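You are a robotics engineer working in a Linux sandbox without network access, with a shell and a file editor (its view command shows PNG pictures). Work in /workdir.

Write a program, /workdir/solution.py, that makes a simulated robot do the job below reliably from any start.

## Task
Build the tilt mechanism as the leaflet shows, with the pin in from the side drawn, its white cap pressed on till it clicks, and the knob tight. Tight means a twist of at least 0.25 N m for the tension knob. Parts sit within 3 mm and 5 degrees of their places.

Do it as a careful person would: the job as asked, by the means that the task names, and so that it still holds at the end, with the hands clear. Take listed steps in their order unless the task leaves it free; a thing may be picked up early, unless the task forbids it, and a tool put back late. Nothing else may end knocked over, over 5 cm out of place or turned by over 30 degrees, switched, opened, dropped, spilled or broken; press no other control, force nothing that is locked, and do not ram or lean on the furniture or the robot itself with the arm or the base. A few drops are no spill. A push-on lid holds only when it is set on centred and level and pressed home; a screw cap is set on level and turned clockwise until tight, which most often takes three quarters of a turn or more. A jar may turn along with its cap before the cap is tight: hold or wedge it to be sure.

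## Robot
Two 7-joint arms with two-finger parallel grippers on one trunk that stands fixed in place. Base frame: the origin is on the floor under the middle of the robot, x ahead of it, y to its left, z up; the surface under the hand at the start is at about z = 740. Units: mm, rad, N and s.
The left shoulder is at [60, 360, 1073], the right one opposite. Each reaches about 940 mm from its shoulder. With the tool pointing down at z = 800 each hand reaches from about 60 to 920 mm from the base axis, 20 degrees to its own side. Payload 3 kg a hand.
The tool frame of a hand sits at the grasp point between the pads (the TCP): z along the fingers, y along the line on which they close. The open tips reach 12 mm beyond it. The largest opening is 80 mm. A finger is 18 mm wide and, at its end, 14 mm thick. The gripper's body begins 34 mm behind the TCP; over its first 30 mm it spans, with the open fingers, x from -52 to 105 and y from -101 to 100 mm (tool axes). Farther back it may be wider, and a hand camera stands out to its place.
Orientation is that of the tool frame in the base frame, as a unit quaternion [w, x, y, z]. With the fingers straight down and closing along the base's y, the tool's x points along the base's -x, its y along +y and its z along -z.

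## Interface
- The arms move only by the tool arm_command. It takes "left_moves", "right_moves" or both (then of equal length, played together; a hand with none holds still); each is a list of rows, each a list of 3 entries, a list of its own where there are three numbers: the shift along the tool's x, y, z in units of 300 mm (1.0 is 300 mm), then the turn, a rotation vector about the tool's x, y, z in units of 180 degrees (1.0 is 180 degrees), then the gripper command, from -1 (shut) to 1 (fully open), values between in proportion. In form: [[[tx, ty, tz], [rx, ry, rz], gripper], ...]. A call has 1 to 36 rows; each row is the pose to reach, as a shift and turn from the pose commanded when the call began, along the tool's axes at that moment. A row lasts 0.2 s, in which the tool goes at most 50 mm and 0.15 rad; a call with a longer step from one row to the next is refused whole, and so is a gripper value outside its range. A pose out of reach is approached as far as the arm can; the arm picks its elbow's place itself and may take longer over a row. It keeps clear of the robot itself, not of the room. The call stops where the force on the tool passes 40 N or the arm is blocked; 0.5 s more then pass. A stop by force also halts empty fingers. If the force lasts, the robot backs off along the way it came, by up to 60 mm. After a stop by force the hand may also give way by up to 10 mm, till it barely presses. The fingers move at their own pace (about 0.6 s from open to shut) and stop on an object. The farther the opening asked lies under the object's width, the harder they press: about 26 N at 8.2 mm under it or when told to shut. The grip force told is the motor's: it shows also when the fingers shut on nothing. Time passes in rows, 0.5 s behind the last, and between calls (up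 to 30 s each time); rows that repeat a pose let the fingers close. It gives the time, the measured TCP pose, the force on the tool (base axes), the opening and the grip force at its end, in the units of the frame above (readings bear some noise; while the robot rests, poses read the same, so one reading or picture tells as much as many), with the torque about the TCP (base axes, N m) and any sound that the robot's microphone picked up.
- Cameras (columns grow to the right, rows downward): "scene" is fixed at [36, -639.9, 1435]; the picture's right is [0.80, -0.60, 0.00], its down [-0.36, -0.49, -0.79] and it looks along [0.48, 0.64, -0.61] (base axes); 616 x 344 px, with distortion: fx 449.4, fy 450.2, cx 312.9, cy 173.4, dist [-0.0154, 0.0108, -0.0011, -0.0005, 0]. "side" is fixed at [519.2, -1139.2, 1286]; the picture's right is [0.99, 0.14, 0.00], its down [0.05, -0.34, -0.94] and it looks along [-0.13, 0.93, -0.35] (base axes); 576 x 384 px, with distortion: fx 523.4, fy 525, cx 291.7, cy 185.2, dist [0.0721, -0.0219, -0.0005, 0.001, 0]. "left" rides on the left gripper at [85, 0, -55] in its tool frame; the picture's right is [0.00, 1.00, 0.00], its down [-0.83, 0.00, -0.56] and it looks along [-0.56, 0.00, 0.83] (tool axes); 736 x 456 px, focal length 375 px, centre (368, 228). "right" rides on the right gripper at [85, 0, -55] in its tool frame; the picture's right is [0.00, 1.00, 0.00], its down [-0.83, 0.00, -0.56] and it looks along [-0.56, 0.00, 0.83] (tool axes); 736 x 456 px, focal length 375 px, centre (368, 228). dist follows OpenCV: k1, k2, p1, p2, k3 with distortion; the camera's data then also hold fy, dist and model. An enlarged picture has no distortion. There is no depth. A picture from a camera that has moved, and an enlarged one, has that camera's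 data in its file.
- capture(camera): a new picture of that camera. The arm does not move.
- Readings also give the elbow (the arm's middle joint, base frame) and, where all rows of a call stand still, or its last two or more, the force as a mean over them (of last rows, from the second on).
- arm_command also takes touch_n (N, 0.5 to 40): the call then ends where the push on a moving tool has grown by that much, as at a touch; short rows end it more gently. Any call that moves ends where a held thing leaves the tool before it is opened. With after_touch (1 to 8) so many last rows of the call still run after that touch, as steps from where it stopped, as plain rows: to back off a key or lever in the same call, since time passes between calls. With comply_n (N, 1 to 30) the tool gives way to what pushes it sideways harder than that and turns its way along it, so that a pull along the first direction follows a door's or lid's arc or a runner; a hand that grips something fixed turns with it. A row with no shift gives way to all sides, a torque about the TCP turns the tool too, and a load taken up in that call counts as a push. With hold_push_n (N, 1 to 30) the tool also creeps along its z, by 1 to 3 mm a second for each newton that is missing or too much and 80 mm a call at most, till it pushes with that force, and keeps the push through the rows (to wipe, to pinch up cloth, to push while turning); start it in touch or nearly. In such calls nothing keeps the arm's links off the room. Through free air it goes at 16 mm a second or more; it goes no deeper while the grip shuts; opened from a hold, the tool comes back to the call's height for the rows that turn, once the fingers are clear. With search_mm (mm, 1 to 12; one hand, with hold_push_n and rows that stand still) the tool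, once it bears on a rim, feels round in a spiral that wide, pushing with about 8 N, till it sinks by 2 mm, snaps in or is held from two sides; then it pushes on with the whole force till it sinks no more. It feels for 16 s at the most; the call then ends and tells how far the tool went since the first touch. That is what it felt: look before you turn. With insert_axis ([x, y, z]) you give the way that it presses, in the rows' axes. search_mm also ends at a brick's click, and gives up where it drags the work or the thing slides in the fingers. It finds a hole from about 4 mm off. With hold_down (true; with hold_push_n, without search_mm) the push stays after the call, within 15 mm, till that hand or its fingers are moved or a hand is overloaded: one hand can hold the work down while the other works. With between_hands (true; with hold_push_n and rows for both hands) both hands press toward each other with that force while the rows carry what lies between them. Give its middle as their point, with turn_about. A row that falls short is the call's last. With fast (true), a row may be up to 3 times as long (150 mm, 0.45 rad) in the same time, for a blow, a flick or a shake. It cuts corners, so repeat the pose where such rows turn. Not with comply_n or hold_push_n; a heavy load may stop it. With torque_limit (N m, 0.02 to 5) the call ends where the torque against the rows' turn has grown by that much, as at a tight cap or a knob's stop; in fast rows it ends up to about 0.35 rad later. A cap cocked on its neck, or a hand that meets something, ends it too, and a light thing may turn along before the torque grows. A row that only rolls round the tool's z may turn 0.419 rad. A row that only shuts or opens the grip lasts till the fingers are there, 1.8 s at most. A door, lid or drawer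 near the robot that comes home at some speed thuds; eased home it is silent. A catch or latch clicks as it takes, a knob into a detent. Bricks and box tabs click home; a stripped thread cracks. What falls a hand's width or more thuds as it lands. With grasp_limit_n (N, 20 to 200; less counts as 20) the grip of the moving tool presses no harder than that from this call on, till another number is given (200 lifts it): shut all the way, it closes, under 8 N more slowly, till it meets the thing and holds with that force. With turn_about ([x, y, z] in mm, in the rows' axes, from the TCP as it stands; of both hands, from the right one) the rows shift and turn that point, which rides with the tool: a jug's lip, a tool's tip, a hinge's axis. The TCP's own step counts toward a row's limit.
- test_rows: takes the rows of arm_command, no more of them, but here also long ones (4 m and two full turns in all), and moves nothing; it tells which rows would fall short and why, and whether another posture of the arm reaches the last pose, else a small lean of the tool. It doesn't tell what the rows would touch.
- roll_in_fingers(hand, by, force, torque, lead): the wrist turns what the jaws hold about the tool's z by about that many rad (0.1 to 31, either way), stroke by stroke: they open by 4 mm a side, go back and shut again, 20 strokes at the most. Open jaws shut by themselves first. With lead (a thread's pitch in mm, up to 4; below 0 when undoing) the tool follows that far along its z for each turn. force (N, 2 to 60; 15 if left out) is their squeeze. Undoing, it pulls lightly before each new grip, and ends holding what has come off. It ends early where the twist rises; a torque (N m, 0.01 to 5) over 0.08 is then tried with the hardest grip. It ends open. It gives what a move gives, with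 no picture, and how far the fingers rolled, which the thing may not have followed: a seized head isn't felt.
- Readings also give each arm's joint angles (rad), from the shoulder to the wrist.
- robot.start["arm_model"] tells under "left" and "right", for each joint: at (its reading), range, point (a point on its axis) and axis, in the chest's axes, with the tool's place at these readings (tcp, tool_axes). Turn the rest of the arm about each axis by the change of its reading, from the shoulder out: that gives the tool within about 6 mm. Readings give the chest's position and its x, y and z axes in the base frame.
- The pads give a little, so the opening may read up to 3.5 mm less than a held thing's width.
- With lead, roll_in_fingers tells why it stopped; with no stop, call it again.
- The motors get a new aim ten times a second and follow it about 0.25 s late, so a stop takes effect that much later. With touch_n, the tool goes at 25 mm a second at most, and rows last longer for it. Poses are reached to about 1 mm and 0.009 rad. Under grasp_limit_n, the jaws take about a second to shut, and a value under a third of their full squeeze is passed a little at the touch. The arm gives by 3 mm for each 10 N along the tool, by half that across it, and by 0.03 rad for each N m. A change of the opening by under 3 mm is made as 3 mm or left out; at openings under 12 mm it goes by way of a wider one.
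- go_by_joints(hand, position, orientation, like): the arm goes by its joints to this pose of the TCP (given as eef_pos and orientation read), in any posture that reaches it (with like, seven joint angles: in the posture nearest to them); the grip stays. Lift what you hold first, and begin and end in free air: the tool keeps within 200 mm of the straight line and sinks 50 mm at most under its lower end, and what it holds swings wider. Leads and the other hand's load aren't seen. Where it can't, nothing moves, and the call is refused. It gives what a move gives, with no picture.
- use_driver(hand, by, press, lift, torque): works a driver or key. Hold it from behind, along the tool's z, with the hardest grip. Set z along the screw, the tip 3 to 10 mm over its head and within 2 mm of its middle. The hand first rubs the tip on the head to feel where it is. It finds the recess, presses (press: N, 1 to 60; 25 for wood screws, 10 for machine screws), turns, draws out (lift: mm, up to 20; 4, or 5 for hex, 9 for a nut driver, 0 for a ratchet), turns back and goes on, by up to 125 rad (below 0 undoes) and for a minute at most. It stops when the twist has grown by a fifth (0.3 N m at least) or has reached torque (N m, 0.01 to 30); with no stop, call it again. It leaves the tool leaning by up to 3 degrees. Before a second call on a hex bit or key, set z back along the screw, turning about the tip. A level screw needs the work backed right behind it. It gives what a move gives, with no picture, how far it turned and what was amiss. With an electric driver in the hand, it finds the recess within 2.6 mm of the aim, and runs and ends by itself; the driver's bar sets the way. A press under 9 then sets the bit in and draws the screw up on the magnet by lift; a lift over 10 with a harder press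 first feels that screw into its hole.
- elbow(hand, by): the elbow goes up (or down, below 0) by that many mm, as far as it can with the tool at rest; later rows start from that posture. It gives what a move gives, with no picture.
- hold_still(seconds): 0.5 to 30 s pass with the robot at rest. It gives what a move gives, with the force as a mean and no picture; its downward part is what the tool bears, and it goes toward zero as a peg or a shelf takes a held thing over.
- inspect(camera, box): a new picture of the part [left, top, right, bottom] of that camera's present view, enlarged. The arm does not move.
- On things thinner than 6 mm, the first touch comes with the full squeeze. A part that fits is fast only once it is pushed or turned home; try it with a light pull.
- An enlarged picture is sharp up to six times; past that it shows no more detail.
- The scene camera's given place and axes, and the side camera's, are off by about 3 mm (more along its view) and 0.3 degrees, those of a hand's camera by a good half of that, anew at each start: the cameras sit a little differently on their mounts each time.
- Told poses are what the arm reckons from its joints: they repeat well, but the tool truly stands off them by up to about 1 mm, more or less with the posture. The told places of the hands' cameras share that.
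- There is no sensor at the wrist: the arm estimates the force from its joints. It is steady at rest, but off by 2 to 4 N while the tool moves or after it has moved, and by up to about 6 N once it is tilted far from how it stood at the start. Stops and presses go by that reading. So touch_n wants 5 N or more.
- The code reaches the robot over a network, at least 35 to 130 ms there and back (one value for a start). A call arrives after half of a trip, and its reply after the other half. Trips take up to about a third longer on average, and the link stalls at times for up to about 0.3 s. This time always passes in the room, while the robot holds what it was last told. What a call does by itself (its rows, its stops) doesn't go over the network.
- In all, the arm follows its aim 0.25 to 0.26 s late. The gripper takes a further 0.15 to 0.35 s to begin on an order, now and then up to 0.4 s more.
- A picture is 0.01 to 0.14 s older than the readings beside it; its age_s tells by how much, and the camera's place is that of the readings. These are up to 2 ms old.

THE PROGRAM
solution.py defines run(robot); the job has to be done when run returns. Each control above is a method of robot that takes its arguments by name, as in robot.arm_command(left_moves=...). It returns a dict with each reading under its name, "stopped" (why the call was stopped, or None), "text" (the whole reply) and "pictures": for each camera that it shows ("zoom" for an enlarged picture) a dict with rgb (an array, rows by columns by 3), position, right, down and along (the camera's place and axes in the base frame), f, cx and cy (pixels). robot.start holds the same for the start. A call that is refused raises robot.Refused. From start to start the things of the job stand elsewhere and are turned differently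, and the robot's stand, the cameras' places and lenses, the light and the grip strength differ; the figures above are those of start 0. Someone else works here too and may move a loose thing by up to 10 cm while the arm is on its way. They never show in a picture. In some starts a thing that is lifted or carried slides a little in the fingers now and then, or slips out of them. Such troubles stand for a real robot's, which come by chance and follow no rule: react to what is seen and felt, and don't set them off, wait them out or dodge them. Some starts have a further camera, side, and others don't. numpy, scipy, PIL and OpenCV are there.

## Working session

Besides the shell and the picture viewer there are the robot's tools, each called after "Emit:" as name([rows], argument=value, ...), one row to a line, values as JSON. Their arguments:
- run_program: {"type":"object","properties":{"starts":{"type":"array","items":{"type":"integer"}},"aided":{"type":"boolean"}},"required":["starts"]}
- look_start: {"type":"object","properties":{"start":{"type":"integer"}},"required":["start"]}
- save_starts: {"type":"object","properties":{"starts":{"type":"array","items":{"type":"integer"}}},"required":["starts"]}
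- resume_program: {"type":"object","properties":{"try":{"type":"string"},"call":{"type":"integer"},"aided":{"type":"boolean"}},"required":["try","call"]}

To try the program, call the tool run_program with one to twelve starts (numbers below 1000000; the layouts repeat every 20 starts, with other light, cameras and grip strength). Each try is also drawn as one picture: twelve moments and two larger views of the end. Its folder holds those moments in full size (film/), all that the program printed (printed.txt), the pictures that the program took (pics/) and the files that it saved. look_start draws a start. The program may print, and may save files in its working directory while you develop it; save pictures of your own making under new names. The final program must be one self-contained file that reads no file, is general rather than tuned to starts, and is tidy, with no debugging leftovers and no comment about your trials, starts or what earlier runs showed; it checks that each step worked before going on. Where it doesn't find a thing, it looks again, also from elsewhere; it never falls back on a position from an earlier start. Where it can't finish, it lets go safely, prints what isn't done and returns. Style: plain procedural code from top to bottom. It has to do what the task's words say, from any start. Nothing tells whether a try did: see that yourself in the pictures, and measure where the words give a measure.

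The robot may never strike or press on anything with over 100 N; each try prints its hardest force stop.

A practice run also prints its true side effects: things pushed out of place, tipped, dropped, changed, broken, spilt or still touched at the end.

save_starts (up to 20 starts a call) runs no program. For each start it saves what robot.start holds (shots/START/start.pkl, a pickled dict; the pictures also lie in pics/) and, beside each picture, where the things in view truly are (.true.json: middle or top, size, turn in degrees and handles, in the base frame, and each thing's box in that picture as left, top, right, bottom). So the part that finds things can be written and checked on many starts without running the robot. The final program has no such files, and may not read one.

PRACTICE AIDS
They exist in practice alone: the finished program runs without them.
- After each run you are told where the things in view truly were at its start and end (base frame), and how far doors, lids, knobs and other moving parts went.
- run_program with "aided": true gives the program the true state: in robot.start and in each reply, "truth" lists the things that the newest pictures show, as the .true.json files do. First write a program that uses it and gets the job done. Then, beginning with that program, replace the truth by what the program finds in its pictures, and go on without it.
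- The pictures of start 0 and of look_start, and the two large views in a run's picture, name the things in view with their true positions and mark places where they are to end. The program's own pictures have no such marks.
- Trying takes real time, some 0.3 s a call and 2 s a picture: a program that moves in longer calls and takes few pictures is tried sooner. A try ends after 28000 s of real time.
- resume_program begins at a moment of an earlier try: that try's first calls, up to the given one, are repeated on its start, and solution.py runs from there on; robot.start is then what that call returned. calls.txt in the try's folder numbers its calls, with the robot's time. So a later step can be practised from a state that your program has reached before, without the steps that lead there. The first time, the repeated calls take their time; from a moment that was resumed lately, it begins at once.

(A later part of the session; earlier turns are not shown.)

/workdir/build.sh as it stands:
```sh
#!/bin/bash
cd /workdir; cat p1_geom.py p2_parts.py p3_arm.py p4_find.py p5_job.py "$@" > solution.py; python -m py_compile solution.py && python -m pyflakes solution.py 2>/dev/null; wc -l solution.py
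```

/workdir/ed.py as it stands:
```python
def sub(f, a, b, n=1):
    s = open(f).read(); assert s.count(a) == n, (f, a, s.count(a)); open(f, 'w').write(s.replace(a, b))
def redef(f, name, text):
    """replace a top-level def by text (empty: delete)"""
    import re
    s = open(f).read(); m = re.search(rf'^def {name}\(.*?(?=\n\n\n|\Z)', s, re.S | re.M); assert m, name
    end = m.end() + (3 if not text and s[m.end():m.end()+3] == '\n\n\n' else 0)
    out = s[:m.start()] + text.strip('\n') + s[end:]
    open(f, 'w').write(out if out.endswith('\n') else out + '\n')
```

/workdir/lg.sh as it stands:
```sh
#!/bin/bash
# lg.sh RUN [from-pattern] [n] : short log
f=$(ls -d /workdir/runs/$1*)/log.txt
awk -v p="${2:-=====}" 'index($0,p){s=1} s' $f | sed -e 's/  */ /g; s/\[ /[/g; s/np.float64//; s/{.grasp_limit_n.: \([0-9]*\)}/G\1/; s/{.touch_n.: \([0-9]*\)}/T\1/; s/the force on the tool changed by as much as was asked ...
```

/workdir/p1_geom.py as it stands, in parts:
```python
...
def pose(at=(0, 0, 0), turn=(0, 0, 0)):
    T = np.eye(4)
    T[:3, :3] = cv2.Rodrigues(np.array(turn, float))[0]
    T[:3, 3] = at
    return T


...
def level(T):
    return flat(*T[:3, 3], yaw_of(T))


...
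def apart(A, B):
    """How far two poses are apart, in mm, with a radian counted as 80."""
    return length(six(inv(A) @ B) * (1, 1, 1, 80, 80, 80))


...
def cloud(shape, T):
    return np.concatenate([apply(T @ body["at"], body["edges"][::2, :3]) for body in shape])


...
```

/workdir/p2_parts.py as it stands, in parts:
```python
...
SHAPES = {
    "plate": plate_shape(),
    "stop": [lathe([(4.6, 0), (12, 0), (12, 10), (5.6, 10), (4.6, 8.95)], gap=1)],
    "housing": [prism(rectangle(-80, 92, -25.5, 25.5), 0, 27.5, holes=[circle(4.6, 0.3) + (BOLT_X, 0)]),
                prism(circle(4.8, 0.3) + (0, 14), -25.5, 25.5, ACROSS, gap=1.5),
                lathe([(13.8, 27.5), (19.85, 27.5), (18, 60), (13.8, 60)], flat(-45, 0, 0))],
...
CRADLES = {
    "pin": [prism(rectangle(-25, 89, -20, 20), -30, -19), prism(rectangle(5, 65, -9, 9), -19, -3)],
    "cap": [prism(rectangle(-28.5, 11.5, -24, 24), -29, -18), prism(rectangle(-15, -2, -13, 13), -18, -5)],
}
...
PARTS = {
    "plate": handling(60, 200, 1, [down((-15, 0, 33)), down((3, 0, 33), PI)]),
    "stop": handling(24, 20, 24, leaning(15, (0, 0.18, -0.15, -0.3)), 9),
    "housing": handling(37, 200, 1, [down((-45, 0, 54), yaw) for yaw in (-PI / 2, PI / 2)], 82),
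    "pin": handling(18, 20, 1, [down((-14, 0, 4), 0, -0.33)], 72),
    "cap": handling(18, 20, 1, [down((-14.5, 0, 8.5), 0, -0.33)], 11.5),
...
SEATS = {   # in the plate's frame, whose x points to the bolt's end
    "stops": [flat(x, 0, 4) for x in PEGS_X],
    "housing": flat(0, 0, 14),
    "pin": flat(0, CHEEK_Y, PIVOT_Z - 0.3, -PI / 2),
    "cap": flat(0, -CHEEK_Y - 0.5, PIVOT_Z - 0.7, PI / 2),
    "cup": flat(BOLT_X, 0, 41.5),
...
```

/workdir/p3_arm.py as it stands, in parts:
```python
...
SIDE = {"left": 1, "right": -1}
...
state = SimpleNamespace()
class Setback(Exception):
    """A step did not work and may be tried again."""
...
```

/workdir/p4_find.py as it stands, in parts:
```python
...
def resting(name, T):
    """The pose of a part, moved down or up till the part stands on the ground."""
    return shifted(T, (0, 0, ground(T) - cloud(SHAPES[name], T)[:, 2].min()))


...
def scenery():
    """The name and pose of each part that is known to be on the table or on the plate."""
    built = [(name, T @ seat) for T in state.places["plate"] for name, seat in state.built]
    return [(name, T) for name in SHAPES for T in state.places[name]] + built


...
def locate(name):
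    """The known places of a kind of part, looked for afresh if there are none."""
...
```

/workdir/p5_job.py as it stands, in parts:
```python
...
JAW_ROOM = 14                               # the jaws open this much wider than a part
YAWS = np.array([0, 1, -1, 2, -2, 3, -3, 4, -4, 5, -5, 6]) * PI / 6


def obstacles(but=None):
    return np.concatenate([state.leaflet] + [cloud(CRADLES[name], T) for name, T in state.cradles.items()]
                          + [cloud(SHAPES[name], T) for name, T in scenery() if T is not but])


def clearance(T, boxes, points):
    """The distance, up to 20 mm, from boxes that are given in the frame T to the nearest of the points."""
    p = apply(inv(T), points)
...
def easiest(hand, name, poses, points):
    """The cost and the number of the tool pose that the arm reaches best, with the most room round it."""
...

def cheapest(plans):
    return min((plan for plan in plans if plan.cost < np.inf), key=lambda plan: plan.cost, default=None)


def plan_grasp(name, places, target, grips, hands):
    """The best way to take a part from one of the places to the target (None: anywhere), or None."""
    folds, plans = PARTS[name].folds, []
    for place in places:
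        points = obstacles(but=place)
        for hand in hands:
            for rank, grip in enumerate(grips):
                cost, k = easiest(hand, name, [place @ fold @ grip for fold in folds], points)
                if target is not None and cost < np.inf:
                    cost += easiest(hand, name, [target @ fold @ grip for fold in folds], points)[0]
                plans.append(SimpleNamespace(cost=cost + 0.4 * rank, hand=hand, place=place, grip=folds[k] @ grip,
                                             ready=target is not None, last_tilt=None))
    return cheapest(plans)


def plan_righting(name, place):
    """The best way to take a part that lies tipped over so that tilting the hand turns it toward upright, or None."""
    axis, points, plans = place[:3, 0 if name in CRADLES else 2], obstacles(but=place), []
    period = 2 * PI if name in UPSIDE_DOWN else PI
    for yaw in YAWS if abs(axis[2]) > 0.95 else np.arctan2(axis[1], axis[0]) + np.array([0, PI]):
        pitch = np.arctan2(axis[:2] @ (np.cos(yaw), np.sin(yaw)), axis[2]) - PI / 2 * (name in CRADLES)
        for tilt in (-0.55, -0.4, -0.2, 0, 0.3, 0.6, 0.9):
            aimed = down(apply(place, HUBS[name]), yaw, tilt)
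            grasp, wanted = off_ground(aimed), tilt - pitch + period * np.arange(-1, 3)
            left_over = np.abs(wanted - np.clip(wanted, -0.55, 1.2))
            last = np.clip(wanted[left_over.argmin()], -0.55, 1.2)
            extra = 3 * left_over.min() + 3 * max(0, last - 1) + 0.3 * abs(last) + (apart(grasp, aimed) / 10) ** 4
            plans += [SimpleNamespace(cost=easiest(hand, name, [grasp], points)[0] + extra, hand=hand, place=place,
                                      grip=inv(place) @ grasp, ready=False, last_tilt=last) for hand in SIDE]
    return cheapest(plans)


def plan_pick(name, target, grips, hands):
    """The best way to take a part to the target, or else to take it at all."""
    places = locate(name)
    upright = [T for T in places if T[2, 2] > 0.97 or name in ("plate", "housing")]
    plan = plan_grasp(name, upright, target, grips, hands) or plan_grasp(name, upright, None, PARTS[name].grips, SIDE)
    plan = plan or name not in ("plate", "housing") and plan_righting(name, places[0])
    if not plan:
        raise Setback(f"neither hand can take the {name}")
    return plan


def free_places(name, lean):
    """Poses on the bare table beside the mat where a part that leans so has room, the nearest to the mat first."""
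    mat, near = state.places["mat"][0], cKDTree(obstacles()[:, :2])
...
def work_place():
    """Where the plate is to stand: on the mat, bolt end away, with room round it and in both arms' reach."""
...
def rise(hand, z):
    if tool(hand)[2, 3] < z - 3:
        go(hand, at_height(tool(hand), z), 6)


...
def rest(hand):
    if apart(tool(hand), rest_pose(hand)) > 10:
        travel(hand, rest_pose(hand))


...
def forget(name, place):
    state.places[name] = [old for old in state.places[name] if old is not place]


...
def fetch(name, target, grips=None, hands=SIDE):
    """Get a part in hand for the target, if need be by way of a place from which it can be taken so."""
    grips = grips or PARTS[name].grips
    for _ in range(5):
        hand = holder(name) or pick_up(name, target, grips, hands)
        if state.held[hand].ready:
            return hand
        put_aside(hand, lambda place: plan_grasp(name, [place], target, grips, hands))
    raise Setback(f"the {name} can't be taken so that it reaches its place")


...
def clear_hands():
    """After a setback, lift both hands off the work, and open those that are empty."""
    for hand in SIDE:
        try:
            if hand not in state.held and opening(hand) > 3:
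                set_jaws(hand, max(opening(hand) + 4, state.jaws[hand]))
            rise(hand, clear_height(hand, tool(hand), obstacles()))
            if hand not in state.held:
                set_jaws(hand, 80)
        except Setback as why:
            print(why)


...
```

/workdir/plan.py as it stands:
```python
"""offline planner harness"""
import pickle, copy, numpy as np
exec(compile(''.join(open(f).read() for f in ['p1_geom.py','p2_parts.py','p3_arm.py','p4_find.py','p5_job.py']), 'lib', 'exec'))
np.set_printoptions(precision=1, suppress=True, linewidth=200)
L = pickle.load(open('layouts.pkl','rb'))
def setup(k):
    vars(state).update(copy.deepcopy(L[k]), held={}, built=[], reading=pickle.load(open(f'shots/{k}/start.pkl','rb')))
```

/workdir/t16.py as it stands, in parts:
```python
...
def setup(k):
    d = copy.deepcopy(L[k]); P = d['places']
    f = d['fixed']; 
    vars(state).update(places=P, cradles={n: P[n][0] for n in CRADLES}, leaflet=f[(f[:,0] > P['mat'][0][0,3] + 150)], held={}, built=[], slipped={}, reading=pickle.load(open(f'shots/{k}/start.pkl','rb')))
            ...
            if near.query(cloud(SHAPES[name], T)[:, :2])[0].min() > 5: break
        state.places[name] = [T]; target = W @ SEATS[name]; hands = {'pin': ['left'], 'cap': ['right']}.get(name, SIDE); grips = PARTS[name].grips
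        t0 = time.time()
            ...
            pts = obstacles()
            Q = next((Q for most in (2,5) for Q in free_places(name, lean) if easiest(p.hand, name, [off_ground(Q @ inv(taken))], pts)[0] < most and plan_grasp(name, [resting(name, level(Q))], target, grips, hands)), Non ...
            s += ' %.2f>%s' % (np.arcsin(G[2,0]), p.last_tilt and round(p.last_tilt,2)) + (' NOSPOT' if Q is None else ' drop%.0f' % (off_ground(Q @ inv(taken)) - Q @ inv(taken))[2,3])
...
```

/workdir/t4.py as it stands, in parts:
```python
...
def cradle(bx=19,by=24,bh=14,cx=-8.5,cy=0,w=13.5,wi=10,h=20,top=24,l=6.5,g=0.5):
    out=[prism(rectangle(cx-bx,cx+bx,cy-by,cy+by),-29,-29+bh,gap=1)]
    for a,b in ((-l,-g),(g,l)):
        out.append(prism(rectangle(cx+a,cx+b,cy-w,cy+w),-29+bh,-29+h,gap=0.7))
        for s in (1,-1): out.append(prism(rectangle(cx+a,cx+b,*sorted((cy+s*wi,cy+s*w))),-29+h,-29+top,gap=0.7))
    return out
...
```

```bash
cd /workdir && python - <<'E'
from ed import *
f='p5_job.py'
redef(f, 'cheapest', '''
def cheapest(plans):
    return min(plans, key=lambda plan: plan.cost, default=SimpleNamespace(cost=np.inf))
''')
sub(f, '''to the target (None: anywhere), or None."""''', '''to the target (None: anywhere)."""''')
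sub(f, '''                if target is not None and cost < np.inf:
                    cost += easiest(hand, name, [target @ fold @ grip for fold in folds], points)[0]
''', '''                if target is None:
                    cost += DETOUR
                elif cost < np.inf:
                    cost += easiest(hand, name, [target @ fold @ grip for fold in folds], points)[0]
''')
sub(f, '''turns it toward upright, or None."""''', '''turns it toward upright."""''')
sub(f, '''            extra = 3 * left_over.min() +''', '''            extra = DETOUR + 3 * left_over.min() +''')
redef(f, 'plan_pick', '''
def plan_pick(name, target, grips, hands):
    """The best way to take a part to the target, or else to take it at all."""
    places, large = locate(name), name in ("plate", "housing")
    upright = [T for T in places if large or T[2, 2] > 0.97]
    plan = plan_grasp(name, upright, target, grips, hands)
    if plan.cost > DETOUR:
        plan = cheapest([plan, plan_grasp(name, upright, None, PARTS[name].grips, SIDE)]
                        + [plan_righting(name, T) for T in places if not large])
    if plan.cost == np.inf:
        raise Setback(f"neither hand can take the {name}")
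    return plan
''')
sub(f, "lambda place: plan_grasp(name, [place], target, grips, hands))", "lambda place: plan_grasp(name, [place], target, grips, hands).cost < DETOUR)")
sub(f, "YAWS = np.array", "DETOUR = 9                                  # the cost of setting a part down on its way\nYAWS = np.array")
sub('t16.py', "and plan_grasp(name, [resting(name, level(Q))], target, grips, hands))", "and plan_grasp(name, [resting(name, level(Q))], target, grips, hands).cost < DETOUR)")
E
time python t16.py
cat > t18.py <<'E'
exec(open("t16.py").read().split("if __name__")[0])
# planned costs of the normal job
for k in range(20):
    setup(k); out = []; W = work_place()
    for name, seat in [('plate', None), ('stop', SEATS['stops'][0]), ('stop', SEATS['stops'][1])] + [(n, SEATS[n]) for n in ('housing', 'pin', 'cap', 'cup', 'spring', 'cover', 'knob')]:
        target = W if seat is None else W @ seat @ pose((0,0,PARTS[name].drop))
        hands = {'pin': ['left'], 'cap': ['right']}.get(name, SIDE); grips = PARTS[name].grips[:1 if name == 'knob' else 9]
        try: p = plan_pick(name, target, grips, hands); out.append(f"{name[:3]} {p.hand[0]}{'' if p.ready else '*'}{p.cost:.1f}"); forget(name, p.place)
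        except Setback: out.append(f'{name} NONE'); state.places[name] = []
        if seat is None: state.places['plate'] = [W]
        else: state.built.append((name, seat))
    print(k, ' '.join(out))
E
python t18.py
```

```text
0 spring r c10.9 -0.20>1.2 drop15 | cover r c10.3 -0.55>1.02 drop9 | cup r c16.4 -0.20>1.2 NOSPOT 19s | cap l c10.7 -0.55>1.02 drop14 | cap r c4.0 | pin l c12.8 | knob r c9.4 -0.55>0.15 drop0
1 spring l c10.1 -0.55>1.02 drop5 | cover r c10.1 0.90>-0.55 drop0 | cup r c16.3 -0.40>1.2 NOSPOT 8s | cap r c10.1 -0.55>1.02 drop14 | cap r c9.5 -0.00>0.0 drop0 | pin l c2.9 | knob r c19.7 0.30>-0.4 drop2
2 spring r c13.1 -0.55>1.02 drop5 | cover r c13.2 -0.00>1.2 drop12 | cup r c15.6 -0.55>1.2 NOSPOT 6s | cap r c10.0 -0.55>1.02 drop14 | cap r c10.0 -0.00>0.0 drop0 | pin l c2.8 | knob NONE
3 spring r c19.8 -0.55>1.02 drop5 | cover r c10.4 -0.55>1.02 drop9 | cup r c15.9 -0.55>1.2 NOSPOT 8s | cap r c10.4 -0.40>1.17 drop23 | cap r c2.7 | pin l c5.2 | knob r c9.6 0.30>-0.4 drop2
4 spring r c10.8 0.90>-0.55 drop0 | cover r c13.3 0.30>1.2 drop8 | cup r c16.0 -0.55>1.2 NOSPOT | cap r c10.5 -0.40>1.17 drop23 | cap r c13.9 | pin l c2.9 | knob r c9.7 0.30>-0.4 drop2
5 spring r c19.3 0.90>-0.55 drop0 | cover r c12.4 -0.40>1.17 drop18 | cup r c15.8 -0.55>1.2 NOSPOT 16s | cap r c10.2 -0.55>1.02 drop14 | cap r c2.8 | pin l c3.4 | knob r c9.8 0.30>-0.4 drop2
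6 spring l c11.2 -0.40>1.17 drop14 | cover r c12.0 -0.20>1.2 drop16 | cup r c15.8 -0.55>1.2 NOSPOT 20s | cap r c10.8 -0.40>1.17 drop23 | cap r c19.2 -0.00>0.0 drop0 | pin l c3.7 | knob r c9.4 0.60>-0.1 drop0
7 spring r c10.8 -0.40>1.17 drop14 | cover r c13.3 -0.00>1.2 drop12 | cup r c16.1 -0.55>1.2 NOSPOT 6s | cap r c11.9 -0.55>1.02 drop14 | cap r c14.1 | pin l c5.7 | knob r c9.9 0.30>-0.4 drop2
8 spring r c10.3 -0.55>1.02 drop5 | cover NONE | cup r c15.7 0.90>-0.55 NOSPOT 79s | cap l c10.3 -0.55>1.02 drop14 | cap r c9.5 -0.00>0.0 drop0 | pin l c9.5 -0.00>0.07 drop1 | knob r c11.2 0.60>-0.1 drop0
9 spring r c10.3 -0.55>1.02 drop5 | cover r c19.5 -0.55>1.02 drop9 | cup r c15.9 0.90>-0.55 NOSPOT 81s | cap r c10.3 -0.55>1.02 drop14 | cap r c13.3 | pin l c6.2 | knob r c9.5 -0.40>0.3 drop1
10 spring r c10.1 0.90>-0.55 drop0 | cover r c11.6 0.60>-0.55 drop0 | cup r c16.2 -0.55>1.2 NOSPOT 5s | cap r c10.2 -0.55>1.02 drop14 | cap r c13.4 | pin l c9.9 -0.20>-0.13 drop0 | knob l c10.1 0.30>1.0 drop7
11 spring r c9.8 -0.55>1.02 drop5 | cover r c11.7 -0.20>1.2 drop16 | cup r c15.7 -0.55>1.2 NOSPOT 31s | cap r c10.9 -0.55>1.02 drop14 | cap r c12.6 | pin l c3.8 | knob r c9.8 -0.00>0.7 drop2
12 spring l c10.3 0.90>-0.55 drop0 | cover r c10.4 -0.55>1.02 drop9 | cup r c15.8 -0.55>1.2 NOSPOT 9s | cap r c10.3 -0.55>1.02 drop14 | cap r c13.0 | pin l c2.7 | knob r c10.0 0.00>-0.55 drop0
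13 spring r c9.8 -0.55>1.02 drop5 | cover r c10.1 0.90>-0.55 drop0 | cup r c15.8 -0.55>1.2 NOSPOT 8s | cap r c10.3 -0.55>1.02 drop14 | cap r c9.4 -0.00>0.0 drop0 | pin l c3.1 | knob r c9.5 -0.55>0.15 drop0
14 spring r c11.0 -0.20>1.2 drop14 | cover r c11.3 0.60>-0.55 drop0 | cup r c16.0 -0.40>1.2 NOSPOT | cap r c10.0 -0.55>1.02 drop14 | cap r c3.7 | pin l c2.7 | knob r c9.8 0.60>-0.1 drop0
15 spring r c10.9 -0.20>1.2 drop14 | cover r c9.9 -0.55>1.02 drop9 | cup r c15.7 -0.55>1.2 NOSPOT 9s | cap l c10.1 -0.55>1.02 drop14 | cap r c3.6 | pin l c9.4 -0.00>0.07 drop1 | knob r c9.6 -0.00>0.7 drop2
16 spring r c10.1 0.90>-0.55 drop0 | cover r c13.4 -0.00>-0.55 drop0 | cup r c15.6 -0.55>1.2 NOSPOT 11s | cap r c10.0 -0.55>1.02 drop14 | cap r c9.5 -0.00>0.0 drop0 | pin l c3.0 | knob r c12.5 0.30>1.0 drop7
17 spring r c10.4 -0.55>1.02 drop5 | cover r c9.8 -0.55>1.02 drop9 | cup r c15.9 -0.55>1.2 NOSPOT 10s | cap r c10.2 -0.55>1.02 drop14 | cap r c3.7 | pin l c13.0 | knob l c10.6 -0.55>0.15 drop0
18 spring r c9.8 -0.55>1.02 drop5 | cover r c10.8 -0.40>1.17 drop18 | cup r c15.8 -0.55>1.2 NOSPOT 6s | cap r c10.4 -0.55>1.02 drop14 | cap r c4.7 | pin l c2.6 | knob r c9.8 -0.40>0.3 drop1
19 spring r c12.9 -0.20>1.2 drop14 | cover r c10.2 -0.55>1.02 drop9 | cup r c15.8 -0.55>1.2 NOSPOT 11s | cap r c10.1 -0.55>1.02 drop14 | cap r c5.0 | pin l c3.2 | knob l c10.7 0.30>1.0 drop7
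0 pla l1.5 sto l4.4 sto r3.6 hou l*9.8 pin l4.0 cap r12.5 cup r3.4 spr r0.9 cov r1.7 kno r0.9
1 pla r1.6 sto l4.5 sto l3.4 hou l2.9 pin l4.1 cap r12.5 cup r3.8 spr l1.5 cov r2.1 kno r1.4
2 pla l1.9 sto l4.8 sto l3.8 hou l3.2 pin l4.3 cap r12.5 cup r3.9 spr r1.6 cov r2.7 kno r2.1
3 pla r1.6 sto l5.0 sto l3.6 hou l3.2 pin l4.1 cap r12.5 cup r3.8 spr r1.6 cov r2.3 kno r1.3
4 pla l1.7 sto l4.5 sto l3.5 hou l2.6 pin l4.1 cap r12.6 cup r4.2 spr r1.5 cov r2.4 kno r1.4
5 pla l2.2 sto l4.9 sto l3.4 hou l3.0 pin l4.1 cap r12.6 cup r3.8 spr l1.4 cov r2.6 kno r1.5
6 pla l1.4 sto l4.6 sto l4.1 hou l2.3 pin l3.9 cap r12.5 cup r3.4 spr l1.5 cov r1.7 kno r0.9
7 pla l2.3 sto l4.7 sto l3.7 hou l2.6 pin l4.2 cap r12.6 cup r4.1 spr r1.6 cov r3.3 kno r1.8
8 pla r1.6 sto l5.5 sto l4.0 hou l2.8 pin l4.2 cap r12.5 cup r3.7 spr r1.3 cov r3.6 kno r1.3
9 pla r1.9 sto l4.5 sto l3.5 hou l2.4 pin l4.1 cap r12.5 cup r4.1 spr r1.4 cov l1.8 kno r1.4
10 pla l1.6 sto l4.7 sto l3.8 hou l2.9 pin l4.2 cap r12.7 cup l4.6 spr l1.2 cov r2.8 kno l1.1
11 pla l1.1 sto l4.2 sto l3.4 hou l3.2 pin l3.9 cap r12.4 cup r3.4 spr r1.1 cov l1.6 kno r0.9
12 pla l2.3 sto l4.6 sto l3.5 hou l2.3 pin l4.1 cap r12.5 cup r3.9 spr r1.4 cov r2.6 kno r1.3
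13 pla l1.6 sto r5.3 sto l3.6 hou l2.6 pin l4.1 cap r12.5 cup r3.7 spr r1.2 cov r1.9 kno r1.3
14 pla l1.4 sto l4.9 sto l3.6 hou l2.6 pin l4.1 cap r12.4 cup r3.7 spr r1.3 cov r2.5 kno r1.2
15 pla r1.4 sto l4.8 sto l3.9 hou l2.3 pin l3.9 cap r12.4 cup r3.5 spr r1.1 cov r1.9 kno r1.0
16 pla l2.0 sto r5.4 sto l4.4 hou l3.2 pin l4.1 cap r12.5 cup r3.6 spr r1.2 cov r3.1 kno r1.9
17 pla l1.2 sto l4.6 sto l3.7 hou l2.4 pin l4.0 cap r12.4 cup r3.7 spr r1.8 cov r1.9 kno l1.2
18 pla l1.8 sto l4.4 sto l3.8 hou l2.6 pin l4.0 cap r12.5 cup r3.9 spr l1.0 cov r2.5 kno r1.3
19 pla l1.3 sto l5.0 sto l4.0 hou l3.2 pin l4.2 cap r12.6 cup r3.9 spr r1.6 cov r2.5 kno r1.6
real	6m38.341s
user	6m36.485s
sys	0m0.182s
```

```bash
cd /workdir && python - <<'E'
from ed import *
f='p5_job.py'
redef(f, 'obstacles', '''
def obstacles(but=None):
    """Points on all that is known to be on the table, but for the part at one place and its cradle."""
    things = [(CRADLES[name], T) for name, T in state.cradles.items() if but is None or apart(T, but) > 8]
    things += [(SHAPES[name], T) for name, T in scenery() if T is not but]
    return np.concatenate([state.leaflet] + [cloud(shape, T) for shape, T in things])
''')
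sub(f, """    for hand in SIDE:
        rest(hand) if state.places["mat"] else rise(hand, 1050)
""", """    for hand in SIDE:
        if state.places["mat"]:
            rest(hand)
""")
sub('t16.py', "target = W @ SEATS[name];", "target = W @ SEATS[name] @ pose((0,0,PARTS[name].drop));")
E
python t18.py | head -4; ./build.sh debug.py
```

```text
0 pla l1.5 sto l4.4 sto r3.6 hou l*9.8 pin l2.8 cap r2.8 cup r3.4 spr r0.9 cov r1.7 kno r0.9
1 pla r1.6 sto l4.5 sto l3.4 hou l2.9 pin l2.9 cap r3.2 cup r3.8 spr l1.5 cov r2.1 kno r1.4
2 pla l1.9 sto l4.8 sto l3.8 hou l3.2 pin l3.0 cap r2.8 cup r3.9 spr r1.6 cov r2.7 kno r2.1
3 pla r1.6 sto l5.0 sto l3.6 hou l3.2 pin l2.9 cap r2.8 cup r3.8 spr r1.6 cov r2.3 kno r1.3
1575 solution.py
```

Emit:
run_program(starts=[200,202,206])

```text
start 200: the program ran to its end; ended at 693 s after 482 calls; force stops 0; side effects: none; picture: runs/027_start200/film.png
truly, at the start (base frame, mm): seat plate middle [492.0, 1.0, 791.0], turned -99.0 degrees; rubber stop middle [307.0, -68.0, 745.0], turned 96.0 degrees; rubber stop middle [265.0, 106.0, 745.0], turned 160.0 degrees; rocker housing middle [405.0, 204.0, 770.0], turned 107.0 degrees; pivot pin middle [444.0, 352.0, 770.0], turned 0.0 degrees; spring cup middle [405.0, -213.0, 745.0], turned 73.0 degrees; tilt spring middle [482.0, -213.0, 760.0], turned 103.0 degrees; spring cover middle [559.0, -184.0, 753.0], turned -147.0 degrees; pin cap middle [357.0, -140.0, 769.0], turned 180.0 degrees; tension knob middle [453.0, -303.0, 754.0], turned 151.0 degrees; leaflet middle [733.0, 52.0, 873.0], turned -90.0 degrees; folding rule middle [845.0, 460.0, 757.0], turned -80.0 degrees; masking tape middle [825.0, -390.0, 752.0], turned -90.0 degrees
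truly, at the end (base frame, mm): seat plate middle [490.0, 39.0, 791.0], turned -91.0 degrees; rubber stop middle [424.0, 40.0, 752.0], turned 107.0 degrees; rubber stop middle [568.0, 38.0, 752.0], turned -112.0 degrees; rocker housing middle [496.0, 40.0, 787.0], turned -91.0 degrees; pivot pin middle [490.0, 40.0, 770.0], turned -1.0 degrees; spring cup middle [539.0, 39.0, 790.0], turned 103.0 degrees; tilt spring middle [539.0, 39.0, 808.0], turned 124.0 degrees; spring cover middle [539.0, 39.0, 817.0], turned -117.0 degrees; pin cap middle [489.0, -1.0, 770.0], turned 179.0 degrees; tension knob middle [540.0, 38.0, 844.0], turned -114.0 degrees; masking tape middle [825.0, -390.0, 752.0], turned -90.0 degrees; folding rule middle [845.0, 460.0, 757.0], turned -80.0 degrees
the second rubber stop: the stop has slipped out of the fingers
the housing: the housing has slipped out of the fingers
The tilt mechanism is built.

start 202: the program ran to its end; ended at 694 s after 463 calls; force stops 0; side effects: none; picture: runs/027_start202/film.png
truly, at the start (base frame, mm): seat plate middle [726.0, 155.0, 791.0], turned 139.0 degrees; rubber stop middle [497.0, 99.0, 745.0], turned -119.0 degrees; rubber stop middle [481.0, 187.0, 745.0], turned 85.0 degrees; rocker housing middle [532.0, 461.0, 770.0], turned 89.0 degrees; pivot pin middle [644.0, 452.0, 770.0], turned 0.0 degrees; spring cup middle [588.0, -168.0, 745.0], turned 51.0 degrees; tilt spring middle [660.0, -127.0, 760.0], turned 156.0 degrees; spring cover middle [772.0, -203.0, 753.0], turned 126.0 degrees; pin cap middle [557.0, -40.0, 769.0], turned 180.0 degrees; tension knob middle [750.0, -59.0, 754.0], turned 34.0 degrees
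truly, at the end (base frame, mm): seat plate middle [633.0, 87.0, 791.0], turned -98.0 degrees; rubber stop middle [567.0, 97.0, 752.0], turned 172.0 degrees; rubber stop middle [712.0, 76.0, 752.0], turned 154.0 degrees; rocker housing middle [639.0, 87.0, 787.0], turned -98.0 degrees; pivot pin middle [633.0, 88.0, 770.0], turned -8.0 degrees; spring cup middle [683.0, 80.0, 790.0], turned 57.0 degrees; tilt spring middle [683.0, 80.0, 808.0], turned 157.0 degrees; spring cover middle [683.0, 80.0, 817.0], turned 132.0 degrees; pin cap middle [628.0, 48.0, 770.0], turned 172.0 degrees; tension knob middle [683.0, 80.0, 844.0], turned 105.0 degrees
The tilt mechanism is built.

start 206: the program ran to its end; ended at 772 s after 627 calls; force stops 0; side effects: none; picture: runs/027_start206/film.png
truly, at the start (base frame, mm): seat plate middle [421.0, -86.0, 791.0], turned -122.0 degrees; rubber stop middle [531.0, 292.0, 745.0], turned -7.0 degrees; rubber stop middle [372.0, 167.0, 745.0], turned -29.0 degrees; rocker housing middle [495.0, 132.0, 770.0], turned -105.0 degrees; pivot pin middle [444.0, 252.0, 770.0], turned 0.0 degrees; spring cup middle [509.0, -306.0, 745.0], turned -158.0 degrees; tilt spring middle [310.0, -278.0, 760.0], turned 174.0 degrees; spring cover middle [602.0, -218.0, 753.0], turned -93.0 degrees; pin cap middle [357.0, -240.0, 769.0], turned 180.0 degrees; tension knob middle [497.0, -385.0, 754.0], turned -140.0 degrees; leaflet middle [782.0, -44.0, 873.0], turned -102.0 degrees; folding rule middle [845.0, 360.0, 757.0], turned -80.0 degrees; masking tape middle [825.0, -490.0, 752.0], turned -90.0 degrees
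truly, at the end (base frame, mm): seat plate middle [494.0, -59.0, 791.0], turned -91.0 degrees; rubber stop middle [573.0, -60.0, 752.0], turned 49.0 degrees; rubber stop middle [428.0, -58.0, 752.0], turned -77.0 degrees; rocker housing middle [500.0, -58.0, 787.0], turned -92.0 degrees; pivot pin middle [495.0, -58.0, 770.0], turned -1.0 degrees; spring cup middle [544.0, -60.0, 790.0], turned -145.0 degrees; tilt spring middle [544.0, -59.0, 808.0], turned -167.0 degrees; spring cover middle [544.0, -59.0, 817.0], turned -80.0 degrees; pin cap middle [494.0, -98.0, 770.0], turned 179.0 degrees; tension knob middle [544.0, -60.0, 844.0], turned -57.0 degrees; masking tape middle [825.0, -490.0, 752.0], turned -90.0 degrees; folding rule middle [845.0, 360.0, 757.0], turned -80.0 degrees
the cap: the cap does not slide to its place
the cap: the cap does not slide to its place
the cap: the cap does not slide to its place
the cap: the cap does not slide to its place
The tilt mechanism is built.
```

```bash
cd /workdir; cp p?_*.py bak/ ; ./lg.sh 027_start206 "===== the cap" 130
```

```text
===== the cap after call 155
 plan cap right ready cost 3.20 [356.55 -230.51 770.26] up [0. 0. 1.] gap 11.0 tilt -0.33 last None
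 [156 t=163] l 1 [492.6 -15. 865.8] yaw -90 F [0.1 -0.5 -1.5] o 29.1 g 0.0 
 [157 t=166] l 13 [539.7 321.2 1049.4] yaw 0 F [-0.7 -0.8 -0.4] o 29.1 g 0.0 
 [158 t=169] r 13 [355.1 -245.4 866.1] yaw 89 F [-0.1 -1.2 2. ] o 80.0 g 0.1 
 see 055 r cap 0.96 0.96/167 0.69/195 0.55/114 at [356.32 -232.52 769.34] yaw 89.4 moved [-2.01 0.21 -0.92 0. 0.07 -0.08] 
 plan cap right ready cost 3.03 [356.32 -232.52 769.34] up [0. 0. 1.] gap 9.0 tilt -0.33 last None
 [161 t=172] r 2 [355.2 -245.4 866.1] yaw 90 F [1.2 -0.5 2.2] o 32.5 g 0.1 G200 
 [162 t=174] r 4 [355.6 -246.7 805.7] yaw 90 F [0.9 -0.4 3. ] o 32.5 g 0.0 T12 
 see 056 r cap 0.92 at [356.55 -232. 769.14] yaw 89.4 moved [0.52 -0.21 -0.21 0. 0.01 0.05] 
 [164 t=176] r 2 [355.6 -246.7 805.4] yaw 90 F [1.4 -0.3 3.4] o 22.4 g 0.1 G200 
 [165 t=178] r 3 [356.2 -246.8 777.4] yaw 90 F [0.2 1.1 1.7] o 22.4 g 0.0 T8 
 [166 t=178] r 2 [356.3 -246.6 777.5] yaw 90 F [0.2 1.1 1.6] o 22.4 g 0.2 G200 
 [167 t=180] r 2 [356.3 -246.6 777.5] yaw 90 F [0.3 1.1 1.8] o 17.1 g 19.8 G20 
 [168 t=181] r 1 [355.5 -247.5 797. ] yaw 90 F [1.3 -0.1 0.5] o 17.1 g 19.7 
 [169 t=184] r 9 [493.1 -126.3 779.8] yaw 90 F [-1.8 -1.8 1. ] o 17.1 g 20.3 
 see 057 r plate 0.91 at [492.5 -59.06 743.21] yaw 0.3 moved [-0.29 -0.93 0.61 -0.05 0.08 0.29] 
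 see 058 r cap 0.94 at [492.54 -111.44 771.27] yaw 90.3 moved [0.23 0.67 -0.21 -0. 0.61 0.3 ] [-0.27 -52.38 28.07 -0.42 0.27 89.97]
 [172 t=186] l 2 [539.8 321.5 1049. ] yaw 0 F [-0.9 -0.4 -0.5] o 0.2 g 0.0 G20 
 [173 t=189] l 13 [492. 9.8 865.7] yaw -90 F [0.6 -0.3 -0.9] o 0.2 g 0.0 
 see 059 l plate 0.84 at [492.64 -57.83 742.56] yaw 0.1 moved [0.14 1.24 -0.64 0.04 -0. -0.24] 
 [175 t=194] l 5 [492.8 11.5 776.7] yaw -90 F [1.5 0.2 -0.7] o 0.2 g 0.0 T12 
 see 060 l plate 0.90 at [492.88 -58.31 742.57] yaw 0.1 moved [0.24 -0.49 0.01 -0.1 -0.06 0.03] 
 [177 t=195] l 2 [493.1 -2.8 776.3] yaw -90 F [0.3 2. -0.7] o 0.2 g 0.0 T8 
 see 061 r plate 0.85 at [492.52 -59.27 743.44] yaw 0.3 moved [-0.37 -0.96 0.88 -0.08 0.04 0.17] 
 see 062 r cap 0.96 at [492.67 -111.98 771.63] yaw 90.3 moved [0.16 -0.01 0.45 0. -0.03 0.05] [-0.12 -52.71 28.18 -0.37 0.25 89.97]
 [180 t=197] r 1 [493.4 -120.1 779.3] yaw 90 F [0. -0.5 1.4] o 17.1 g 19.9 T12 
 [181 t=197] r 1 [493.3 -120.1 779.3] yaw 90 F [0. -0.5 1.5] o 17.1 g 20.1 T12 
 [182 t=198] r 1 [493.3 -120.2 778.2] yaw 90 F [-0.9 -1. 0.6] o 17.1 g 19.8 T12 
 [183 t=199] r 1 [493.2 -120.1 778.3] yaw 90 F [-0.9 -1.1 0.5] o 17.1 g 19.5 T12 
 [184 t=200] r 2 [493.3 -118.9 778.1] yaw 90 F [-1. -1.7 1.8] o 17.1 g 19.9 T9 right hand out of reach, approached as far as the arm can: row 1 (row 1: the arm would meet
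 see 063 r plate 0.86 at [492.47 -59.28 743.13] yaw 0.3 moved [-0.05 -0.01 -0.31 -0.03 0.07 0.01] 
 [186 t=201] r 1 [493.2 -127. 780. ] yaw 90 F [1.2 -1.7 0.7] o 17.1 g 20.1 
 see 064 r plate 0.92 at [492.28 -59.34 743.41] yaw 0.3 moved [-0.19 -0.05 0.27 -0.06 0.07 -0. ] 
 see 065 r cap 0.96 at [492.82 -112.27 771.79] yaw 90.2 moved [-0.26 -0.17 -0.08 0. 0.02 -0.07] [0.24 -52.93 28.38 -0.39 0.67 89.86]
 [189 t=202] r 1 [493.4 -120. 779. ] yaw 90 F [0. -1.7 1.4] o 17.1 g 20.4 T12 
 [190 t=203] r 1 [492.5 -119.4 779.2] yaw 90 F [-0.3 -2.4 1.7] o 17.1 g 20.3 T12 
 [191 t=203] r 1 [492.6 -119.4 779.3] yaw 90 F [-0.2 -2.4 1.7] o 17.1 g 19.7 T12 
 [192 t=204] r 1 [493.6 -120. 779.3] yaw 90 F [0.6 -1.9 1.3] o 17.1 g 20.2 T12 
 [193 t=205] r 2 [493.5 -119.9 779.3] yaw 90 F [0.5 -1.8 1.4] o 17.1 g 19.8 T9 right hand out of reach, approached as far as the arm can: row 1 (row 1: the arm would meet
 see 066 r plate 0.88 at [492.55 -59.3 743.34] yaw 0.3 moved [0.28 0.03 -0.07 -0.1 0.08 0. ] 
 [195 t=206] r 1 [493. -126.6 779.2] yaw 90 F [-0.8 -0.5 0.5] o 17.1 g 20.2 
 see 067 r plate 0.86 at [492.29 -59.27 743.25] yaw 0.3 moved [-0.26 0.03 -0.09 -0.09 0.07 -0.05] 
 see 068 r cap 0.96 at [492.42 -111.56 770.66] yaw 90.5 moved [0.38 0.13 -0.21 -0. 0.09 0.06] [-0.12 -52.28 27.41 -0.9 0.97 90.26]
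 [198 t=207] r 1 [491.6 -119.6 779.2] yaw 91 F [-0.7 -0.5 0.8] o 17.1 g 20.3 T12 
 [199 t=208] r 1 [492.4 -120.4 777.8] yaw 90 F [-0.8 0.2 1. ] o 17.1 g 20.3 T12 
 [200 t=209] r 1 [492.2 -120. 778.5] yaw 90 F [-1.1 -0.3 1. ] o 17.1 g 20.0 T12 
 [201 t=210] r 2 [491.7 -118.4 778.6] yaw 90 F [-0.8 -0.9 0.5] o 17.1 g 19.8 T9 right hand out of reach, approached as far as the arm can: row 1 (row 1: the arm would mee
 see 069 r plate 0.88 at [492.38 -59.15 743.37] yaw 0.3 moved [0.09 0.13 0.12 -0.06 0.1 0.06] 
 [203 t=211] r 1 [492.9 -127.5 779.1] yaw 90 F [-1. -0.4 2. ] o 17.1 g 20.1 
 see 070 r plate 0.88 at [492.36 -59.21 743.12] yaw 0.3 moved [-0.02 -0.06 -0.25 -0.08 0.07 -0.05] 
 see 071 r cap 0.97 at [492.22 -112.33 770.45] yaw 90.6 moved [0.06 0.03 -0.24 0. -0.04 -0.13] [-0.41 -53.12 27.34 -0.37 0.64 90.31]
 [206 t=212] r 1 [494.7 -120.4 778.7] yaw 90 F [-1.1 -0.1 0.1] o 17.1 g 20.2 T12 
 [207 t=213] r 1 [494.5 -120.2 778.8] yaw 90 F [0.2 -0.9 1.2] o 17.1 g 20.0 T12 
 [208 t=213] r 2 [494. -117.4 778.6] yaw 90 F [1. -0.7 1.1] o 17.1 g 20.4 T9 right hand out of reach, approached as far as the arm can: row 1 (row 1: the arm would meet t
 see 072 r plate 0.87 at [492.32 -59.17 743.25] yaw 0.3 moved [-0.04 0.04 0.13 -0.01 0.08 0.05] 
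 [210 t=214] r 2 [492.5 -127.4 779.8] yaw 90 F [-0.7 1.3 1.4] o 17.1 g 20.0 
 see 073 r plate 0.89 at [492.39 -59.31 743.29] yaw 0.3 moved [0.06 -0.14 0.04 -0.04 0.08 -0. ] 
 see 074 r cap 0.96 at [491.9 -112.27 771.46] yaw 90.5 moved [-0.06 -0.09 0.28 -0. -0.02 0.07] [-0.79 -52.96 28.17 -0.08 0.77 90.22]
 [213 t=216] r 1 [493.1 -119.6 779.9] yaw 90 F [-1.7 -1.5 0.8] o 17.1 g 20.0 T12 
 [214 t=217] r 2 [494. -119. 779.9] yaw 90 F [-1. -1.3 0.3] o 17.1 g 20.5 T9 right hand out of reach, approached as far as the arm can: row 1 (row 1: the arm would meet t
 see 075 r plate 0.87 at [492.47 -59.24 743.22] yaw 0.3 moved [0.08 0.07 -0.07 -0.07 0.08 -0.01] 
 [216 t=218] r 1 [491.7 -127.4 779.7] yaw 90 F [-0.7 -1.4 0. ] o 17.1 g 20.6 
 see 076 r plate 0.88 at [492.36 -59.23 743.18] yaw 0.3 moved [-0.11 0.01 -0.03 -0.1 0.08 0.02] 
 see 077 r cap 0.98 at [490.84 -112.16 771.34] yaw 90.5 moved [0.11 0.28 -0.04 -0. -0. -0.01] [-1.83 -52.92 28.15 -0.08 0.64 90.19]
 [219 t=219] r 1 [493. -120.1 777.8] yaw 90 F [-0.8 -1.5 2.1] o 17.1 g 19.8 T12 
 [220 t=220] r 2 [493.4 -119.2 777.8] yaw 90 F [0.5 -1.2 1.6] o 17.1 g 20.4 T9 right hand out of reach, approached as far as the arm can: row 1 (row 1: the arm would meet
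 see 078 r plate 0.89 at [492.35 -59.24 743.04] yaw 0.3 moved [-0.01 -0.02 -0.15 -0.06 0.08 0. ] 
 [222 t=221] r 1 [491.1 -127.5 779.5] yaw 90 F [-0.9 -1.6 1.9] o 17.1 g 20.1 
!!!!! SETBACK the cap does not slide to its place
 [223 t=222] l 3 [492.6 -2.4 865.8] yaw -90 F [0.4 -0.3 -1.5] o 0.2 g 0.0 
 [224 t=224] l 2 [492.5 -2.5 865.7] yaw -90 F [0.4 -0.4 -1.4] o 80.0 g 0.0 G200 
 [225 t=225] r 1 [491.2 -127.3 797.6] yaw 90 F [0.6 0. -0.1] o 17.1 g 20.7 
 see 079 r plate 0.87 at [492.27 -59.3 743.05] yaw 0.3 moved [-0.08 -0.06 0.01 -0.12 0.06 -0.02] 
 see 080 r cap 0.91 at [490.51 -112.15 788.92] yaw 90.5 moved [-0.08 -0.19 -0.29 -0. -0.04 -0. ] [-2.06 -52.83 45.87 -0.04 0.74 90.23]
 [228 t=226] r 1 [492.9 -128.8 797.6] yaw 90 F [0. 1.5 -1. ] o 17.1 g 20.5 T12 
 [229 t=227] r 1 [492.8 -128.7 779.1] yaw 90 F [0. 0.1 0.1] o 17.1 g 20.0 T12 
 see 081 r plate 0.88 at [492.44 -59.41 743.17] yaw 0.3 moved [0.17 -0.11 0.12 -0.11 0.08 0.03] 
 see 082 r cap 0.96 at [492.28 -113.51 770.72] yaw 90.0 moved [-0.06 0.02 0.15 0. 0.17 0.01] [-0.49 -54.1 27.55 0.03 0.16 89.66]
 [232 t=232] l 2 [492.5 -2.5 865.7] yaw -90 F [0.7 0.3 -1.3] o 0.0 g 23.3 G20 
 [233 t=233] l 3 [491.8 10.1 865.7] yaw -90 F [0.9 0. -1.3] o 0.0 g 23.2 
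 see 083 l plate 0.85 at [492.71 -58.12 742.83] yaw 0.0 moved [0.28 1.29 -0.34 0.08 0.02 -0.3 ] 
 [235 t=237] l 5 [492.6 11.1 776.3] yaw -90 F [0.1 0.8 0.1] o 0.0 g 23.3 T12 
 see 084 l plate 0.86 at [492.95 -58.22 742.93] yaw 0.1 moved [0.24 -0.1 0.1 -0.09 -0.02 0.04] 
 [237 t=239] l 2 [493.1 -2.5 777.3] yaw -90 F [-0.2 0.9 -1.8] o 0.0 g 23.7 T8 
 see 085 r plate 0.87 at [492.39 -59.35 743.26] yaw 0.3 moved [-0.57 -1.13 0.32 -0.08 0.05 0.21] 
 see 086 r cap 0.96 at [492.28 -113.52 770.82] yaw 90.0 moved [0. 0.04 0.13 -0. -0.09 0.05] [-0.39 -54.17 27.56 -0.02 0.1 89.67]
 [240 t=240] r 1 [493.3 -119.8 779.2] yaw 90 F [0.5 -0.2 0.7] o 17.1 g 20.2 T12 
 [241 t=241] r 2 [493.3 -120. 779.1] yaw 90 F [0.4 -0.1 0.7] o 17.1 g 20.1 T9 right hand out of reach, approached as far as the arm can: row 1 (row 1: the arm would meet 
 see 087 r plate 0.88 at [492.48 -59.39 743.22] yaw 0.3 moved [0.09 -0.03 -0.04 -0.08 0.07 0.03] 
 [243 t=242] r 1 [492.2 -128.3 779. ] yaw 89 F [-1.9 0.2 0.8] o 17.1 g 20.1 
 see 088 r plate 0.84 at [492.34 -59.27 743.18] yaw 0.4 moved [-0.13 0.11 -0.04 -0.06 0.09 0.04] 
 see 089 r cap 0.96 at [491.7 -112.93 770.71] yaw 89.6 moved [0.19 0.06 -0.01 0. 0. -0.04] [-0.98 -53.65 27.53 0.02 0.15 89.25]
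 [246 t=243] r 1 [493.1 -120.4 778.1] yaw 90 F [0.4 0.5 1.8] o 17.1 g 19.9 T12 
 [247 t=244] r 2 [493. -120.5 778.1] yaw 90 F [0.3 0.4 1.8] o 17.1 g 20.6 T9 right hand out of reach, approached as far as the arm can: row 1 (row 1: the arm would meet t
 see 090 r plate 0.84 at [492.55 -59.23 743.25] yaw 0.3 moved [0.21 0.04 0.06 -0.08 0.08 -0.06] 
 [249 t=245] r 1 [492.1 -127.8 779.7] yaw 89 F [0.6 -1.2 1.5] o 17.1 g 20.3 
 see 091 r plate 0.87 at [492.48 -59.16 743.22] yaw 0.3 moved [-0.07 0.07 -0.02 -0.07 0.08 0.03] 
 see 092 r cap 0.97 at [491.86 -112.56 771.32] yaw 89.6 moved [-0.14 -0.26 -0.11 -0. 0.09 -0.02] [-0.93 -53.4 28.1 -0.05 0.08 89.32]
 [252 t=246] r 1 [492.3 -119.3 779.1] yaw 90 F [-0.7 -0.6 2.1] o 17.1 g 19.6 T12 
 [253 t=247] r 2 [492.2 -119.4 779.1] yaw 90 F [-0.7 -0.6 2.1] o 17.1 g 20.3 T9 right hand out of reach, approached as far as the arm can: row 1 (row 1: the arm would mee
 see 093 r plate 0.87 at [492.49 -59.33 743.13] yaw 0.3 moved [0.01 -0.17 -0.1 -0.1 0.08 -0. ] 
 [255 t=248] r 1 [492.3 -128.2 778.8] yaw 89 F [-0.2 -1.6 -0.1] o 17.1 g 20.1 
 see 094 r plate 0.88 at [492.35 -59.44 743.32] yaw 0.3 moved [-0.14 -0.11 0.19 -0.08 0.07 0.01] 
 see 095 r cap 0.94 at [491.86 -113.22 770.84] yaw 89.6 moved [-0.29 0.24 0.36 0. -0.1 0.02] [-0.81 -53.77 27.53 0.02 -0.38 89.28]
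 [258 t=249] r 1 [494.5 -119.9 779.2] yaw 90 F [-1.5 -0.2 1.8] o 17.1 g 20.5 T12 
 [259 t=250] r 2 [494.2 -118.3 779.1] yaw 90 F [-0.5 0.9 0.5] o 17.1 g 20.5 T9 right hand out of reach, approached as far as the arm can: row 1 (row 1: the arm would meet
 see 096 r plate 0.88 at [492.46 -59.36 743.27] yaw 0.3 moved [0.11 0.08 -0.05 -0.05 0.07 -0.03] 
 [261 t=251] r 2 [492.2 -128.1 778.1] yaw 89 F [-0.2 0.6 -0.9] o 17.1 g 20.4 
 see 097 r plate 0.87 at [492.38 -59.35 743.26] yaw 0.3 moved [-0.08 0. -0.01 -0.05 0.08 0. ] 
 see 098 r cap 0.96 at [492.13 -113.15 770.02] yaw 89.5 moved [-0.04 -0.31 -0.14 -0. -0.03 0.07] [-0.56 -53.79 26.77 0.07 -0.5 89.21]
 [264 t=253] r 1 [493. -119.2 779. ] yaw 90 F [0.1 0.5 1.1] o 17.1 g 20.4 T12 
 [265 t=254] r 1 [493.2 -119.2 779.1] yaw 90 F [-0.8 2. 1.5] o 17.1 g 20.4 T12 
 [266 t=254] r 1 [492.5 -120. 780.5] yaw 90 F [-1.1 0.8 2.7] o 17.1 g 19.8 T12 
 [267 t=255] r 1 [492.6 -119.9 780.4] yaw 90 F [-1. 0.8 2.7] o 17.1 g 20.1 T12 
 [268 t=256] r 2 [493. -119.2 780.3] yaw 90 F [-1.1 -0.3 2.2] o 17.1 g 19.6 T9 right hand out of reach, approached as far as the arm can: row 1 (row 1: the arm would meet
 see 099 r plate 0.89 at [492.29 -59.34 742.99] yaw 0.3 moved [-0.1 0.02 -0.26 -0.17 0.09 0.02] 
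 [270 t=257] r 1 [491.9 -128. 777.6] yaw 89 F [0.7 0. 0.4] o 17.1 g 20.5 
 see 100 r plate 0.87 at [492.4 -59.08 743.28] yaw 0.3 moved [0.12 0.26 0.29 -0.08 0.09 -0.03] 
 see 101 r cap 0.97 at [491.95 -112.45 769.59] yaw 89.5 moved [0.6 -0.12 0.06 -0. 0.01 -0.06] [-0.74 -53.37 26.3 0.06 -0.49 89.16]
 [273 t=258] r 1 [493.1 -119.9 777.7] yaw 90 F [-0.7 -1.5 -0.2] o 17.1 g 20.1 T12 
 [274 t=259] r 2 [493.2 -118.7 777.9] yaw 90 F [-0.7 -0.2 1. ] o 17.1 g 19.4 T9 right hand out of reach, approached as far as the arm can: row 1 (row 1: the arm would mee
 see 102 r plate 0.89 at [492.26 -59.52 743.18] yaw 0.3 moved [-0.14 -0.44 -0.1 -0.06 0.08 -0. ] 
 [276 t=260] r 1 [491.7 -128.7 777.4] yaw 90 F [-0.1 0.9 1. ] o 17.1 g 20.4 
!!!!! SETBACK the cap does not slide to its place
 [277 t=261] l 3 [492.8 -2.4 866. ] yaw -90 F [0.5 -0.3 -1.3] o 0.0 g 24.1 
 [278 t=263] l 2 [493.1 -2.4 866.2] yaw -90 F [0. -1. -0.7] o 79.6 g 0.0 G200 
 [279 t=264] r 1 [491.6 -128.6 796.1] yaw 90 F [-1. 0.9 1.3] o 17.1 g 20.0 
 see 103 r plate 0.89 at [492.64 -59.43 743.05] yaw 0.3 moved [0.38 0.09 -0.13 -0.22 0.08 -0. ] 
 see 104 r cap 0.94 at [491.55 -113.31 788.08] yaw 90.0 moved [-0.26 -0.02 -0. -0. -0.03 0.02] [-1.38 -53.87 45.03 0.02 -0.58 89.66]
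```

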